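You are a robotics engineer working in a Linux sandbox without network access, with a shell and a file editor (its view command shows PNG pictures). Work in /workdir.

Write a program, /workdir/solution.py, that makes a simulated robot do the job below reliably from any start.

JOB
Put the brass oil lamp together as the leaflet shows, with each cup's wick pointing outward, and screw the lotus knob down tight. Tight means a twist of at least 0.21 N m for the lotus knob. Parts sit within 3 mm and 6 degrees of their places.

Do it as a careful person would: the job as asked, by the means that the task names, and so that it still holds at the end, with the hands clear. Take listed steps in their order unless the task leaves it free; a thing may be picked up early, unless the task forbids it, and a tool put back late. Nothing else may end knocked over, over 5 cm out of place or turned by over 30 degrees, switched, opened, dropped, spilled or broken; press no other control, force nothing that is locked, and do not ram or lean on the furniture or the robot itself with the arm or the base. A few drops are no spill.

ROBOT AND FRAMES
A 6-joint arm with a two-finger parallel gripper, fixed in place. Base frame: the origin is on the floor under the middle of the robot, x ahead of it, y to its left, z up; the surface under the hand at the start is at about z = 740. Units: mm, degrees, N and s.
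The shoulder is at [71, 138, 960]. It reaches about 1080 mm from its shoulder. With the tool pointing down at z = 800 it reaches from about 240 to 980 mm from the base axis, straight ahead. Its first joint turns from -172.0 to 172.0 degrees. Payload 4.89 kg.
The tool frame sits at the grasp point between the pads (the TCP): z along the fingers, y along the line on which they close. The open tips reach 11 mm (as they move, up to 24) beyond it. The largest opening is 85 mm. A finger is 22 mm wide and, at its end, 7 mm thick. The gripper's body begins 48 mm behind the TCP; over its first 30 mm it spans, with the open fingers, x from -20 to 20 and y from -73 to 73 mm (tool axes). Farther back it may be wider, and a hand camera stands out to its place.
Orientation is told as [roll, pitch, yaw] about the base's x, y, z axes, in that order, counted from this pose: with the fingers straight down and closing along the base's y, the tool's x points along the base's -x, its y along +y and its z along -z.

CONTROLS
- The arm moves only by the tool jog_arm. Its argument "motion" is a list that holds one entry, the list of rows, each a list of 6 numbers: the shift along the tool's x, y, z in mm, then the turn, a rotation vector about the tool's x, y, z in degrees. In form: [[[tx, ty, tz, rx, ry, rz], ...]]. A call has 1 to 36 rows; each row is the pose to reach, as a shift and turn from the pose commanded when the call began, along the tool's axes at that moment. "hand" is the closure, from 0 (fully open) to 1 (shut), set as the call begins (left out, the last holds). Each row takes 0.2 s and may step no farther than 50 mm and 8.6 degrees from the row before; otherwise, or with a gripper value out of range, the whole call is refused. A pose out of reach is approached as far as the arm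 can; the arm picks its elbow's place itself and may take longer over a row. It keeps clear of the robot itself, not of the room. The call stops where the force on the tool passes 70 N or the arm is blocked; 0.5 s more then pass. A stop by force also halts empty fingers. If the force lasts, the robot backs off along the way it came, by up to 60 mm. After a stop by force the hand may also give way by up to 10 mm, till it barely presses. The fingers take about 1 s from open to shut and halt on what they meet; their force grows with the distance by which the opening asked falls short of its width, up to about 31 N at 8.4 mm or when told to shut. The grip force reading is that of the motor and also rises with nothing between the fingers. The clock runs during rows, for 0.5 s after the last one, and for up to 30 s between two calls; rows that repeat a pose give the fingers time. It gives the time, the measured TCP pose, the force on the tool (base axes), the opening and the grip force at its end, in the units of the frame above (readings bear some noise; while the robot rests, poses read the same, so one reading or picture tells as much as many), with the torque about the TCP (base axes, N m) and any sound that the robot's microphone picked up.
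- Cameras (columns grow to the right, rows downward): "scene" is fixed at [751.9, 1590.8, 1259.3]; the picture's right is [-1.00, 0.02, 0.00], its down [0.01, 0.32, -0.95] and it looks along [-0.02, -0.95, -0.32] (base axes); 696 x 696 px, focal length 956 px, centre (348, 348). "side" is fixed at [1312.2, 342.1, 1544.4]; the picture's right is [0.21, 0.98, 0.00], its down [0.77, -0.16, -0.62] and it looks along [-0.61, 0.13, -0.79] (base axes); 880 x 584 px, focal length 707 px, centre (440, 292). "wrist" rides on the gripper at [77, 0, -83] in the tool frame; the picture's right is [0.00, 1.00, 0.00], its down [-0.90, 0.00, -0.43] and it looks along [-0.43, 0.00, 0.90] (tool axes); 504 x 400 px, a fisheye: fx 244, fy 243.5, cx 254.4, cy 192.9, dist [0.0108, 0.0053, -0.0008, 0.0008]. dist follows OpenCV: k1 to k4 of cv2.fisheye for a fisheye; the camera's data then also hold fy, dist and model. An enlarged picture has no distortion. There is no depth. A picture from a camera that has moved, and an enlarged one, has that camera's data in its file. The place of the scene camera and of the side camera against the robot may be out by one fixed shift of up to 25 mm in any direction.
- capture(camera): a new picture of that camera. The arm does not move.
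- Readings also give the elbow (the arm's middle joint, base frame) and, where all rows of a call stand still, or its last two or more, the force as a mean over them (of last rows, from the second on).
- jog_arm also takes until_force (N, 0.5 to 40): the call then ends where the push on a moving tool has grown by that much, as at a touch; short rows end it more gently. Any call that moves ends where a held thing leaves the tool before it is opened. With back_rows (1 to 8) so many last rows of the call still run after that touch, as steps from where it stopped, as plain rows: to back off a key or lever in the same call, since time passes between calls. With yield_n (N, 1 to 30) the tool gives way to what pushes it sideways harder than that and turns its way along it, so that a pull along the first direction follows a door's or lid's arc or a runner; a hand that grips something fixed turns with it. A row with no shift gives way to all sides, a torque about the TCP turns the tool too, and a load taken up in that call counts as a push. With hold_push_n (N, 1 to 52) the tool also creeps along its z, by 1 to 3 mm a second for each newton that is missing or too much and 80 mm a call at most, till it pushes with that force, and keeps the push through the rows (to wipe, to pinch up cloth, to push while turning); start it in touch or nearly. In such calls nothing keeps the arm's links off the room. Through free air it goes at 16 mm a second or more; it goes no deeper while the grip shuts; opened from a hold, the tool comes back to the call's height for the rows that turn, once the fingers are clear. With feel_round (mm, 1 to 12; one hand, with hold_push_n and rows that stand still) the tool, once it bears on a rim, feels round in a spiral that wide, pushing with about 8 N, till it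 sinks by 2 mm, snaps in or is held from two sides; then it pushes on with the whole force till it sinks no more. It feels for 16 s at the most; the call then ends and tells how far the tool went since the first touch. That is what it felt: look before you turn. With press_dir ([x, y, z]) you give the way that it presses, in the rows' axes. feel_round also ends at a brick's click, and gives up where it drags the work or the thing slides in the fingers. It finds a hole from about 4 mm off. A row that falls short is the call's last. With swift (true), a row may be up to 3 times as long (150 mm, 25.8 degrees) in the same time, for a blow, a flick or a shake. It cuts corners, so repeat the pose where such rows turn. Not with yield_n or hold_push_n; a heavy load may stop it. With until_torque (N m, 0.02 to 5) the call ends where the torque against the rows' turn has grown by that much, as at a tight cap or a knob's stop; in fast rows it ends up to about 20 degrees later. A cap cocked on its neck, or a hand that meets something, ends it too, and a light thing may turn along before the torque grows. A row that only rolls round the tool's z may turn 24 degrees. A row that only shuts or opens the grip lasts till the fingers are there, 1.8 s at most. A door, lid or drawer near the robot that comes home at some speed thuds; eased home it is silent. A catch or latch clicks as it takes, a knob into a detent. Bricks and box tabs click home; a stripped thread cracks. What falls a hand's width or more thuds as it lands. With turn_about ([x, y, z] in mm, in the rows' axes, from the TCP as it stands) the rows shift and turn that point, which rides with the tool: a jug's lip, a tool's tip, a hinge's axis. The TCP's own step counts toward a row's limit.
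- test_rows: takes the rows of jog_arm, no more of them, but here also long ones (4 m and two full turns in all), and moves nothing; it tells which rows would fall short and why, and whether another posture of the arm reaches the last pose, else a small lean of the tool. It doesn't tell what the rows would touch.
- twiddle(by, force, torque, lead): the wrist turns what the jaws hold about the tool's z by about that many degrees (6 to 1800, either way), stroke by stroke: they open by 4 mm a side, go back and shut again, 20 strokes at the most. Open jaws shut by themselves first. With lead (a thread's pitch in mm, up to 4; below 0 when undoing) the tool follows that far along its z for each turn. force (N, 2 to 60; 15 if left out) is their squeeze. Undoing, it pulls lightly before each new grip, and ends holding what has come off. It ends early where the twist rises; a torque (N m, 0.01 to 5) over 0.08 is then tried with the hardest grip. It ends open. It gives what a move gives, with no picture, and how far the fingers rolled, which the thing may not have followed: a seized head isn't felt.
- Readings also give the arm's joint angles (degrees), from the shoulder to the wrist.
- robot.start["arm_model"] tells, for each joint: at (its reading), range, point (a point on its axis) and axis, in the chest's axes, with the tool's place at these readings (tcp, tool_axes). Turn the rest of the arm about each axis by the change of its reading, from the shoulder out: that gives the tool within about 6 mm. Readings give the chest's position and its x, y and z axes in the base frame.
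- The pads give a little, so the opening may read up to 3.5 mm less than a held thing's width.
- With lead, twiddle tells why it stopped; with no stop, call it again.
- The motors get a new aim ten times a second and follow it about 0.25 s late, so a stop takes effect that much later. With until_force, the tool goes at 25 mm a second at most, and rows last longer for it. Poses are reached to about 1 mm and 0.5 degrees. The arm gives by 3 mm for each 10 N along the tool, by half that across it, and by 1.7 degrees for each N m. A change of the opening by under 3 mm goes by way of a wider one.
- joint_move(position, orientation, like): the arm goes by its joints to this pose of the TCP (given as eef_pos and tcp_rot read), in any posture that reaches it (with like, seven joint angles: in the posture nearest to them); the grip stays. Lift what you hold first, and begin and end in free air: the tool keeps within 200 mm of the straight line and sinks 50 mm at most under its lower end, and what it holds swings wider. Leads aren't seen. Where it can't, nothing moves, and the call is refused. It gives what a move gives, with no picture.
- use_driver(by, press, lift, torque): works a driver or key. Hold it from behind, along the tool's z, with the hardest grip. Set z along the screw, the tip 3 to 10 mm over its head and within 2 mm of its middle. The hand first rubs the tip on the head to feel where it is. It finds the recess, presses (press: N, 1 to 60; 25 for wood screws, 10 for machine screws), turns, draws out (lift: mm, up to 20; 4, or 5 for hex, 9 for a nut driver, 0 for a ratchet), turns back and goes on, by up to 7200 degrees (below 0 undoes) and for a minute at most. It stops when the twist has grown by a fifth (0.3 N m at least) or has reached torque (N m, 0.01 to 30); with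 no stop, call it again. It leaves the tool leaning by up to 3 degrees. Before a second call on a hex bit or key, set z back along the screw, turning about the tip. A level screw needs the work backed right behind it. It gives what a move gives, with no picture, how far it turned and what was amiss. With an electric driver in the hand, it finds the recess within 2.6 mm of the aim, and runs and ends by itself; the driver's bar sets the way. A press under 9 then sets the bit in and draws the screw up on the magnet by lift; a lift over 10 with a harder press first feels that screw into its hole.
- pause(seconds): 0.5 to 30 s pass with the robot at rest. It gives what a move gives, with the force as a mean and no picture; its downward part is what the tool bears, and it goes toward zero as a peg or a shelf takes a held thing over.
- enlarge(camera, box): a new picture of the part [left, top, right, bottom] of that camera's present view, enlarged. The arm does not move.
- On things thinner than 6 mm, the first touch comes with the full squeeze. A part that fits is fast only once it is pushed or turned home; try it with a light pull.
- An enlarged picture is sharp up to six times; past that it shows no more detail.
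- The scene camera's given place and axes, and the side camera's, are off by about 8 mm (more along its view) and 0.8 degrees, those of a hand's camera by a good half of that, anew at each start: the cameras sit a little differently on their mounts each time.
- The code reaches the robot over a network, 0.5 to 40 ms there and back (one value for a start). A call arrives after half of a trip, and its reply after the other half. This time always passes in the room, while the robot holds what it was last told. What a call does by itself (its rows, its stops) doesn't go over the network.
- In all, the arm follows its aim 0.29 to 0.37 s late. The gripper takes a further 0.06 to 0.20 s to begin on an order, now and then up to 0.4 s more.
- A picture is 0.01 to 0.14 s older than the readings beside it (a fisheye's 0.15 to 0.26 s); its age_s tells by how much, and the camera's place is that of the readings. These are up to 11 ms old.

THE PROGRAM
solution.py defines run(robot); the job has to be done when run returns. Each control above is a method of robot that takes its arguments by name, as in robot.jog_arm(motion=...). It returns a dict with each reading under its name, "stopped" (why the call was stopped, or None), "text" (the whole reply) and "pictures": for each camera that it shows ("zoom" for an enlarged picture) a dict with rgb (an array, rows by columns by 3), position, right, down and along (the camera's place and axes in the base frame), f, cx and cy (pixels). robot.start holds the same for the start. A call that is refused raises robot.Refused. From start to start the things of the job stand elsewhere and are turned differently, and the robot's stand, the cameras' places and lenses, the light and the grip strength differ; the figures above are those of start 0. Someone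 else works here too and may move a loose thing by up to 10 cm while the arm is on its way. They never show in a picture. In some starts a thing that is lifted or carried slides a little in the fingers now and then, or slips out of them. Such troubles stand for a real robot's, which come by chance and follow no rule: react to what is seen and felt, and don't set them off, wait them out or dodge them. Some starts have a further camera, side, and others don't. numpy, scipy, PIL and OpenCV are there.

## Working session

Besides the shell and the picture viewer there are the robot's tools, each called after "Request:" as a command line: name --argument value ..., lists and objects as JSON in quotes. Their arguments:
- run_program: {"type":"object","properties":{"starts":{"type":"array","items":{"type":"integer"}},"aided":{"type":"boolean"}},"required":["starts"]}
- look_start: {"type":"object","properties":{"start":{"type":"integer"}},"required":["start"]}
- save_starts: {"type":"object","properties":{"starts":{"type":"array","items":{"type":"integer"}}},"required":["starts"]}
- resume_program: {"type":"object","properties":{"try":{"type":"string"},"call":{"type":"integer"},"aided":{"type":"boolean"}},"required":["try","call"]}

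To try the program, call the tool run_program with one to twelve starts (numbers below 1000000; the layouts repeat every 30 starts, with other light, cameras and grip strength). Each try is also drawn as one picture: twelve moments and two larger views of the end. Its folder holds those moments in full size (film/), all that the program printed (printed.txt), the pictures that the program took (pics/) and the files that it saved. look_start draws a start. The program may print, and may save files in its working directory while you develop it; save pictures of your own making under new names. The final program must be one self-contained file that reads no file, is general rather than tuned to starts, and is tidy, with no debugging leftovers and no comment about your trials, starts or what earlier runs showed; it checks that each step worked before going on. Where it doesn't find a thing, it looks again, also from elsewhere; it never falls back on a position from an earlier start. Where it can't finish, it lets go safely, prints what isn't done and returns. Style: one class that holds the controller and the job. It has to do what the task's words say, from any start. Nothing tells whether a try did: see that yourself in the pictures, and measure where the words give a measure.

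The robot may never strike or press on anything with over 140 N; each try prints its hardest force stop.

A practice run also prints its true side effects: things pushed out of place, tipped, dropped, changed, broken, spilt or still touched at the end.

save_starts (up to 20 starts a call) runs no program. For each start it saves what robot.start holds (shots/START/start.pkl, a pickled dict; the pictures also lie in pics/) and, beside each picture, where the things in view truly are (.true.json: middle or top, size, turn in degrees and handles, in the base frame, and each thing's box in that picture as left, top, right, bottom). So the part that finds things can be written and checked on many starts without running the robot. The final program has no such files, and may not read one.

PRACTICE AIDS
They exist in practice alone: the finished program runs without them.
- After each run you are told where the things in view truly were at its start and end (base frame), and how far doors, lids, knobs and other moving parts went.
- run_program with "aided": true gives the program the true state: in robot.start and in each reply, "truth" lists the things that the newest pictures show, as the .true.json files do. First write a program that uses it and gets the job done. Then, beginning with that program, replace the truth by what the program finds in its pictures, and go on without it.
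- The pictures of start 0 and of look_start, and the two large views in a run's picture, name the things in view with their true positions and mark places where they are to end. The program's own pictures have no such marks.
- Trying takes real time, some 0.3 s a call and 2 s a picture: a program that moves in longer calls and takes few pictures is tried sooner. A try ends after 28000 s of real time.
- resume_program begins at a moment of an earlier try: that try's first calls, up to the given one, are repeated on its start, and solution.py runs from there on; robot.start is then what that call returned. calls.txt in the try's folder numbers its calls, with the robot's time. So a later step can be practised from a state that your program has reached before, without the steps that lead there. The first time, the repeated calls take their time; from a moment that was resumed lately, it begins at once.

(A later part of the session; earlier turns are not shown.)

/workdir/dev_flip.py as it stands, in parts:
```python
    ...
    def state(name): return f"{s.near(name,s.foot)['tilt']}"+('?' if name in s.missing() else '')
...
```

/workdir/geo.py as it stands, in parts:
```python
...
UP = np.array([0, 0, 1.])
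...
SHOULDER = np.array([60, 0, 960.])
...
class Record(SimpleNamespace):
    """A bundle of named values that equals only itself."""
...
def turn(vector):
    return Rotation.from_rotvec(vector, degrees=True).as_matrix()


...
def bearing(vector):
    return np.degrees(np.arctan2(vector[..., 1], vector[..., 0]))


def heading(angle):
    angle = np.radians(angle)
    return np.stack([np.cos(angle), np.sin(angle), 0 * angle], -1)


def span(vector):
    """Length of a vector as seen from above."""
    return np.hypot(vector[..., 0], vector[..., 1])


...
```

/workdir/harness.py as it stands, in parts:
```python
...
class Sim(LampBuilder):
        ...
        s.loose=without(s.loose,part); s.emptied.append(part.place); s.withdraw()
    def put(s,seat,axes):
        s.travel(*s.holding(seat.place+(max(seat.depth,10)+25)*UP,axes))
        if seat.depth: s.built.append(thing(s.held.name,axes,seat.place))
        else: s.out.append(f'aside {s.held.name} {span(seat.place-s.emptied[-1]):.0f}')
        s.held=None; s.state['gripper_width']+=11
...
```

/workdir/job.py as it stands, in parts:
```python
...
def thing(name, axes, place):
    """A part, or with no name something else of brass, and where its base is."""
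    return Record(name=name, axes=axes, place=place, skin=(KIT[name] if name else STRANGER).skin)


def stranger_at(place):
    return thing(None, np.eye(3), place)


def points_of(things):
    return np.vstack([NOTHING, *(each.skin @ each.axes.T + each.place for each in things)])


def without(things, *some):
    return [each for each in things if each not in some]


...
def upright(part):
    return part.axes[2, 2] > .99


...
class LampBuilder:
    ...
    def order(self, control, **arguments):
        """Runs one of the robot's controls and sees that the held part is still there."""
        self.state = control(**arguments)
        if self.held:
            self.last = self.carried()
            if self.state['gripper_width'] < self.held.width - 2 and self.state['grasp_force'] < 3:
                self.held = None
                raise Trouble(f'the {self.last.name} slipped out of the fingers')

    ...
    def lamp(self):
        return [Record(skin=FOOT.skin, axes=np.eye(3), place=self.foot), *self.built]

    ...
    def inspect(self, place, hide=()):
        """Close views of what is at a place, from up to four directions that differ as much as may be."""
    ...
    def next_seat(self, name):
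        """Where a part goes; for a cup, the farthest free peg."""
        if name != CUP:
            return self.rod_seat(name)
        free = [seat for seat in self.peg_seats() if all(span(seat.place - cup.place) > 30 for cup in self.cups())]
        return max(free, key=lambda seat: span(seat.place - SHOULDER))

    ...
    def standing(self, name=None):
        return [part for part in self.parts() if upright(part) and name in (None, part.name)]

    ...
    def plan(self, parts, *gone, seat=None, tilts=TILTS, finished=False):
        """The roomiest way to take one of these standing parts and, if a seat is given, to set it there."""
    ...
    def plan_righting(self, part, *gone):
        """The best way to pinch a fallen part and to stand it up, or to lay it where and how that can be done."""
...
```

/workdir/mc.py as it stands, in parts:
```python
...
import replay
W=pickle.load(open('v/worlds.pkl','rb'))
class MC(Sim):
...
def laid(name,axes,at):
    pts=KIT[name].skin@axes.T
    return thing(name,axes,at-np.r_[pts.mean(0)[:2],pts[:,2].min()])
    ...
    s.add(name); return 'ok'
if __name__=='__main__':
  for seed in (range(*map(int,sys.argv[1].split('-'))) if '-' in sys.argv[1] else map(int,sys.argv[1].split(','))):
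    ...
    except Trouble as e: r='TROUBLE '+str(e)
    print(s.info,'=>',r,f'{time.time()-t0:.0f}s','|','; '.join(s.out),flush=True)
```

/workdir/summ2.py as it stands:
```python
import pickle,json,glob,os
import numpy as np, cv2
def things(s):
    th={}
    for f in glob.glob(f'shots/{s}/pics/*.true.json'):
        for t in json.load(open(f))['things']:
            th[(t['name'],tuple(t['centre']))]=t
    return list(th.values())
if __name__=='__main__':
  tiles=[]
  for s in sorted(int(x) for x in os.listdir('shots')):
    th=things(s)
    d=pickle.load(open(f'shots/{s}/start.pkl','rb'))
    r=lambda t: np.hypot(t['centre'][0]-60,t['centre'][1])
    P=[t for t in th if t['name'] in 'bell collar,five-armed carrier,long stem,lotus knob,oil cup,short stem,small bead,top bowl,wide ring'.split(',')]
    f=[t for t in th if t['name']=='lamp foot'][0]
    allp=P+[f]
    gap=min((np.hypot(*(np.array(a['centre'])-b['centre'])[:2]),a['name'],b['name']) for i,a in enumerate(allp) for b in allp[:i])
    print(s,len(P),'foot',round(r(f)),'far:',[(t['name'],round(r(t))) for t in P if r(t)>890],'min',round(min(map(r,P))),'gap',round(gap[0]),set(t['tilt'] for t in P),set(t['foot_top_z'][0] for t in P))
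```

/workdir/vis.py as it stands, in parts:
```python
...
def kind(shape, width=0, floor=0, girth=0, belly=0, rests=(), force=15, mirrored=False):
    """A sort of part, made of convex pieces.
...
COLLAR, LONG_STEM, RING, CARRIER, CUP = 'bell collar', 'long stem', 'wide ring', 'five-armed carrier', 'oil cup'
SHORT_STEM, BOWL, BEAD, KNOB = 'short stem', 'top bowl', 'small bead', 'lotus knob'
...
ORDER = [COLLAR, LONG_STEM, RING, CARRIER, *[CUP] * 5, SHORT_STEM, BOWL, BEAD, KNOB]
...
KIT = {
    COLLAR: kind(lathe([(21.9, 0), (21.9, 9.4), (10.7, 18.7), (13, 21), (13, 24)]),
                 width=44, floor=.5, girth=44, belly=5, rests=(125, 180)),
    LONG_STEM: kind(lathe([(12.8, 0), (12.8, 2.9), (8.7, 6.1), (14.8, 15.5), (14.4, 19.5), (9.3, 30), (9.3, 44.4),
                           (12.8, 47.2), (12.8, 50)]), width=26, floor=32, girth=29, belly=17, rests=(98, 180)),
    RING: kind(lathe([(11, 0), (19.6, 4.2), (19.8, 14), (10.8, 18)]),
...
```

View /workdir/v/t142.png

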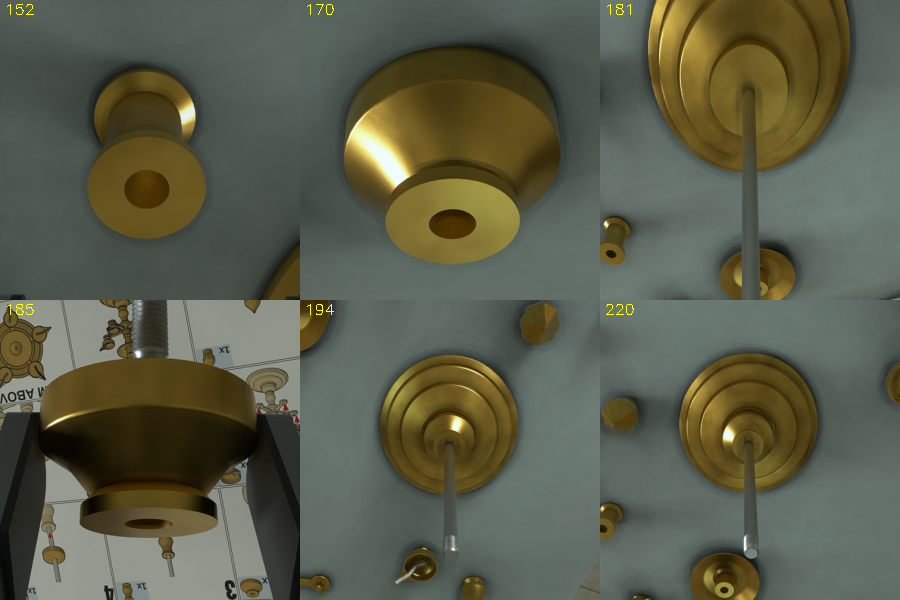

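```bash
cd /workdir && cp job.py old/job_E.py && cp vis.py old/vis_E.py && cp geo.py old/geo_E.py && nproc && free -g && cat > mc2.py <<'EOF'
"""offline: a part lands near the lamp after the carrier is on"""
from mc import *
def case2(seed):
    g=np.random.default_rng(seed); st=g.choice(sorted(W)); s=MC(st); k=g.integers(4,13)
    for name in ORDER[:k+1]:
        part=s.standing(name)[g.integers(len(s.standing(name)))]; s.loose=without(s.loose,part); s.emptied.append(part.place); seat=s.next_seat(name)
        if len(s.built)<k: s.built.append(thing(name,turn((seat.yaw or 0)*UP),seat.place))
    others=cKDTree(np.r_[points_of(s.loose+s.lamp()+s.leaflets),s.clutter]); kind=KIT[name]
    while 1:
        b=g.uniform(-180,180); at=s.foot+g.uniform(72,125)*heading(b+bearing(s.foot-SHOULDER))
        tilt=0 if g.random()<(.85 if name in(CARRIER,BOWL) else .3) else g.choice(kind.rests)
        p=laid(name,turn(g.uniform(0,360)*UP)@turn([tilt,0,0])@turn(g.uniform(0,360)*UP),at)
        if others.query(points_of([p]))[0].min()>2: break
    s.info=f"{seed} L{st} {name} t{tilt} r{span(at-SHOULDER):.0f} foot{span(at-s.foot):.0f} b{b:.0f}"
    return s,p,at
if __name__=='__main__':
  for seed in (range(*map(int,sys.argv[1].split('-'))) if '-' in sys.argv[1] else map(int,sys.argv[1].split(','))):
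    s,p,at=case2(seed); t0=time.time()
    s.travel=lambda *a,**k: None; s.look=lambda *a,**k: 1; s.mount=Record(at=np.array([77,0,-83.]))
    s.loose.append(stranger_at(at)); s.state['gripper_width']=47; n=len(s.inspect(at)); s.loose[-1]=p
    w=s.plan([p]) if upright(p) else s.plan_righting(p)
    print(s.info,'views',n,f'room {w.room:.2f}','BAD' if n<2 or w.room<(-.5 if upright(p) else 0) else '',f'{time.time()-t0:.0f}s',flush=True)
EOF
(timeout 200 python3 mc2.py 0-60 > v/m1.txt & timeout 200 python3 mc2.py 60-120 > v/m2.txt; wait); cat v/m1.txt v/m2.txt | wc -l; grep -h BAD v/m1.txt v/m2.txt
```

```text
2
               total        used        free      shared  buff/cache   available
Mem:               3           0           3           0           0           3
Swap:              0           0           0
0
Traceback (most recent call last):
  File "/workdir/mc2.py", line 2, in <module>
    from mc import *
  File "/workdir/mc.py", line 3, in <module>
    from harness import *
  File "/workdir/harness.py", line 6, in <module>
    MAPS={int(k.split('start')[1]):v for k,v in pickle.load(open('v/clouds2.pkl','rb')).items()}
                                                            ~~~~^^^^^^^^^^^^^^^^^^^^^^
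FileNotFoundError: [Errno 2] No such file or directory: 'v/clouds2.pkl'
Traceback (most recent call last):
  File "/workdir/mc2.py", line 2, in <module>
    from mc import *
  File "/workdir/mc.py", line 3, in <module>
    from harness import *
  File "/workdir/harness.py", line 6, in <module>
    MAPS={int(k.split('start')[1]):v for k,v in pickle.load(open('v/clouds2.pkl','rb')).items()}
                                                            ~~~~^^^^^^^^^^^^^^^^^^^^^^
FileNotFoundError: [Errno 2] No such file or directory: 'v/clouds2.pkl'
```

```bash
cd /workdir && sed -i "s/^MAPS=.*/MAPS={}/" harness.py && python3 - <<'EOF'
import re
t=open('mc.py').read()
a=t.index("W=pickle"); b=t.index("    def put(s,seat")
t=t[:a]+"W=[int(x) for x in __import__('os').listdir('shots') if int(x)<30]\nclass MC(Sim):\n"+t[b:]
open('mc.py','w').write(t)
EOF
(timeout 100 python3 mc2.py 0-60 > v/m1.txt & timeout 100 python3 mc2.py 60-120 > v/m2.txt; wait); cat v/m1.txt v/m2.txt | wc -l; grep -h BAD v/m1.txt v/m2.txt
```

```text
120
20 L26 oil cup t0 r920 foot94 b8 views 1 room -2.30 BAD 0s
24 L11 oil cup t90 r803 foot102 b2 views 2 room -9.00 BAD 0s
28 L20 small bead t90 r668 foot75 b-168 views 4 room -9.00 BAD 0s
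29 L28 oil cup t0 r825 foot86 b7 views 4 room -0.54 BAD 1s
32 L26 oil cup t90 r893 foot89 b-44 views 3 room -9.00 BAD 0s
34 L1 oil cup t180 r809 foot107 b-93 views 4 room -9.00 BAD 1s
49 L1 oil cup t0 r886 foot107 b45 views 4 room -1.08 BAD 0s
63 L13 short stem t0 r863 foot83 b2 views 1 room -0.38 BAD 1s
65 L5 oil cup t90 r910 foot84 b-45 views 3 room -9.00 BAD 0s
66 L28 lotus knob t120 r811 foot97 b45 views 4 room -9.00 BAD 0s
77 L1 small bead t90 r855 foot89 b-60 views 4 room -9.00 BAD 0s
81 L1 oil cup t62 r883 foot96 b40 views 4 room -9.00 BAD 0s
87 L17 short stem t0 r977 foot95 b-7 views 0 room -1.86 BAD 0s
89 L25 short stem t90 r646 foot101 b-173 views 4 room -9.00 BAD 0s
95 L13 oil cup t62 r852 foot94 b-43 views 4 room -9.00 BAD 0s
96 L24 top bowl t0 r901 foot100 b-4 views 0 room -0.12 BAD 0s
97 L3 top bowl t20 r853 foot108 b-54 views 4 room -9.00 BAD 0s
101 L8 lotus knob t120 r802 foot88 b33 views 4 room -9.00 BAD 0s
105 L8 short stem t0 r820 foot93 b2 views 1 room 0.95 BAD 0s
110 L17 lotus knob t120 r967 foot85 b1 views 0 room -9.00 BAD 0s
111 L13 oil cup t180 r888 foot107 b2 views 0 room -9.00 BAD 1s
```

View /workdir/runs/051_start141/film.png

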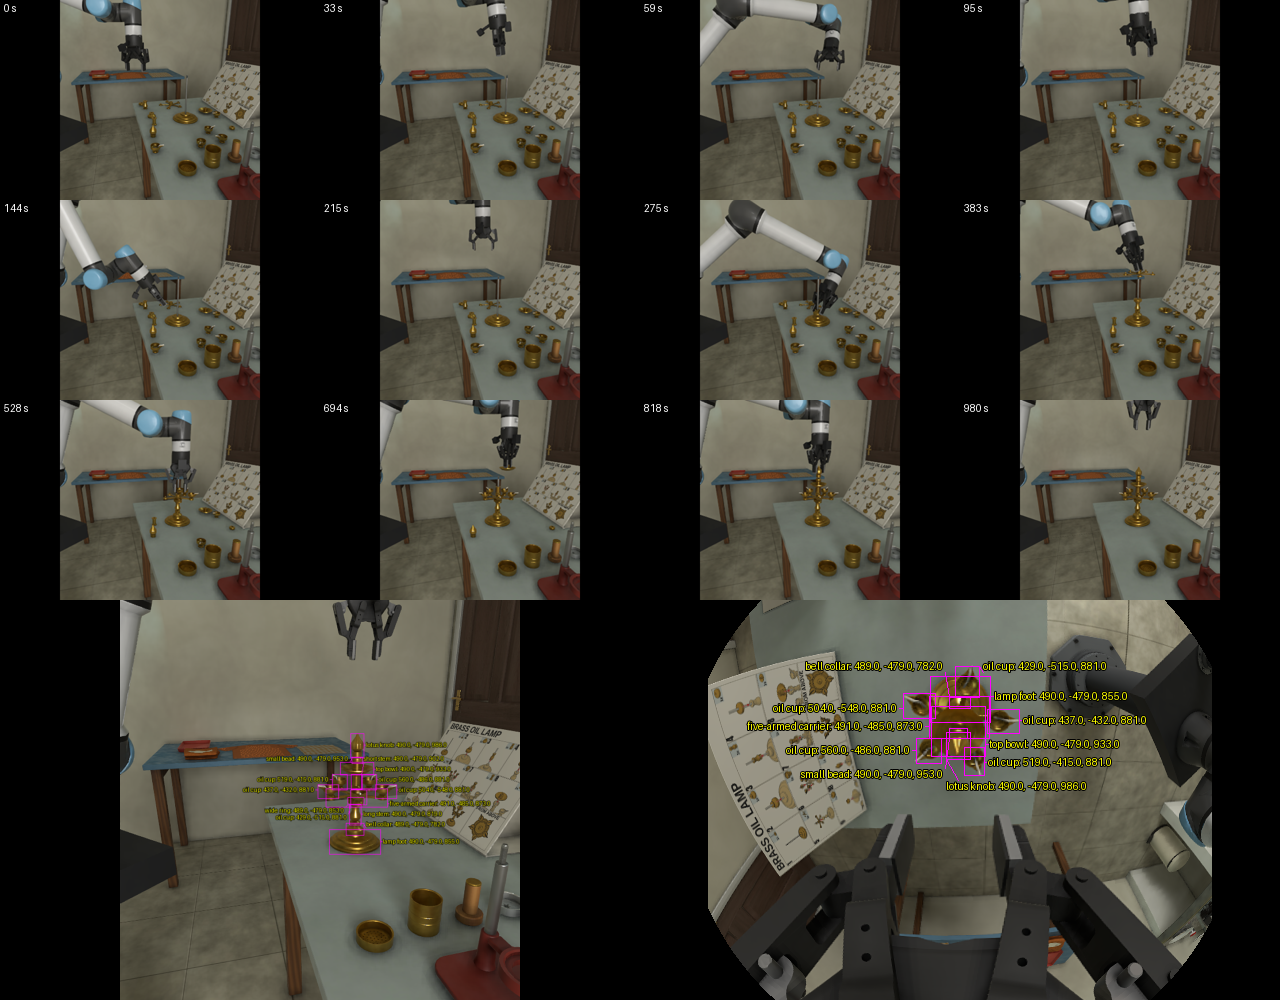

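```bash
cd /workdir && md5sum solution.py old/final_E.py runs/051_start142/solution.py runs/049_start124/solution.py && python3 unused.py; grep -n -E "open\(|pickle|truth|imwrite|TODO|debug|sleep" solution.py; grep -n "print(" solution.py; tail -5 solution.py; mkdir -p /tmp/alone && cp solution.py /tmp/alone && cd /tmp/alone && python3 -c "import solution; print(solution.run)"
python3 - <<'EOF'
import numpy as np
E={136:((268,805),[(258,736,-98),(317,856,46),(235,867,118),(198,794,-171),(331,775,-25)]),
138:((679,348),[(748,333,-12),(632,400,131),(685,277,-85),(614,319,-157),(715,409,59)]),
139:((653,378),[(685,440,63),(723,367,-8),(590,345,-152),(603,427,134),(665,308,-81)]),
141:((490,-479),[(429,-515,-149),(504,-548,-78),(519,-415,64),(437,-432,139),(560,-486,-8)]),
142:((799,86),[(728,76,-173),(860,51,-28),(768,148,115),(850,133,41),(785,15,-100)])}
for k,(f,c) in E.items():
    print(k,'worst wick',round(max(abs((np.degrees(np.arctan2(y-f[1],x-f[0]))-a+180)%360-180) for x,y,a in c),1))
EOF
cd /workdir; for d in runs/049_* runs/050_* runs/051_*; do echo "$d: $(tr '\n' ' ' < $d/printed.txt | cut -c1-230)"; done; grep -n pause runs/051_start141/calls.txt
```

```text
388cd558a93802245ea5b16bc79fd96a  solution.py
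388cd558a93802245ea5b16bc79fd96a  old/final_E.py
388cd558a93802245ea5b16bc79fd96a  runs/051_start142/solution.py
388cd558a93802245ea5b16bc79fd96a  runs/049_start124/solution.py
1556:                return print('The lamp is built and its knob is tight.')
1558:                print(f'Trouble: {trouble}.')
1566:        print('Not done:', ', '.join(self.wanted() + ['tightening the knob'] * (not self.tight)) or 'setting the wicks')
        print('Not done:', ', '.join(self.wanted() + ['tightening the knob'] * (not self.tight)) or 'setting the wicks')


def run(robot):
    LampBuilder(robot).build()
<function run at 0x7f1402729b20>
136 worst wick 0.5
138 worst wick 1.1
139 worst wick 1.6
141 worst wick 2.3
142 worst wick 1.8
runs/049_start124: Trouble: the fingers did not close on the small bead. The lamp is built and its knob is tight. 
runs/049_start125: The lamp is built and its knob is tight. 
runs/049_start126: Trouble: the oil cup slipped out of the fingers. Trouble: the lotus knob slipped out of the fingers. Trouble: the lotus knob was not found. Trouble: the lotus knob was not found. Trouble: the lotus knob was not found. Trouble: the
runs/049_start127: Trouble: the oil cup is not where it was. Trouble: the wide ring slipped out of the fingers. The lamp is built and its knob is tight. 
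runs/049_start128: Trouble: the fingers did not close on the bell collar. The lamp is built and its knob is tight. 
runs/049_start129: Trouble: the wide ring slipped out of the fingers. The lamp is built and its knob is tight. 
runs/050_start130: Trouble: the wide ring slipped out of the fingers. Trouble: the wide ring was not found. Trouble: the wide ring was not found. Trouble: the wide ring was not found. Trouble: the wide ring was not found. Not done: wide ring, five-a
runs/050_start131: The lamp is built and its knob is tight. 
runs/050_start132: Trouble: the oil cup slipped out of the fingers. The lamp is built and its knob is tight. 
runs/050_start133: Trouble: the oil cup slipped out of the fingers. Trouble: the oil cup slipped out of the fingers. The lamp is built and its knob is tight. 
runs/050_start134: Trouble: the fingers did not close on the bell collar. The lamp is built and its knob is tight. 
runs/050_start135: Trouble: the oil cup is not where it was. The lamp is built and its knob is tight. 
runs/051_start136: The lamp is built and its knob is tight. 
runs/051_start138: Trouble: the lotus knob slipped out of the fingers. The lamp is built and its knob is tight. 
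runs/051_start139: The lamp is built and its knob is tight. 
runs/051_start140: Trouble: the oil cup slipped out of the fingers. Trouble: the oil cup has fallen over. Trouble: the oil cup was not found. Trouble: the oil cup was not found. Trouble: the oil cup was not found. Trouble: the fingers met something 
runs/051_start141: Trouble: the lamp foot is no longer where it was. The lamp is built and its knob is tight. 
runs/051_start142: Trouble: the bell collar is not on the lamp. Trouble: the oil cup slipped out of the fingers. The lamp is built and its knob is tight. 
51:51 61.8 s pause
```

```bash
cd /workdir && md5sum solution.py runs/049_*/solution.py runs/050_*/solution.py runs/051_*/solution.py | cut -c1-32 | sort | uniq -c; cat runs/049_*/printed.txt runs/050_*/printed.txt runs/051_*/printed.txt | grep -o -E "slipped out|did not close|met something|lamp is built|Not done" | sort | uniq -c
```

```text
     19 388cd558a93802245ea5b16bc79fd96a
      3 Not done
      3 did not close
     15 lamp is built
      1 met something
     11 slipped out
```

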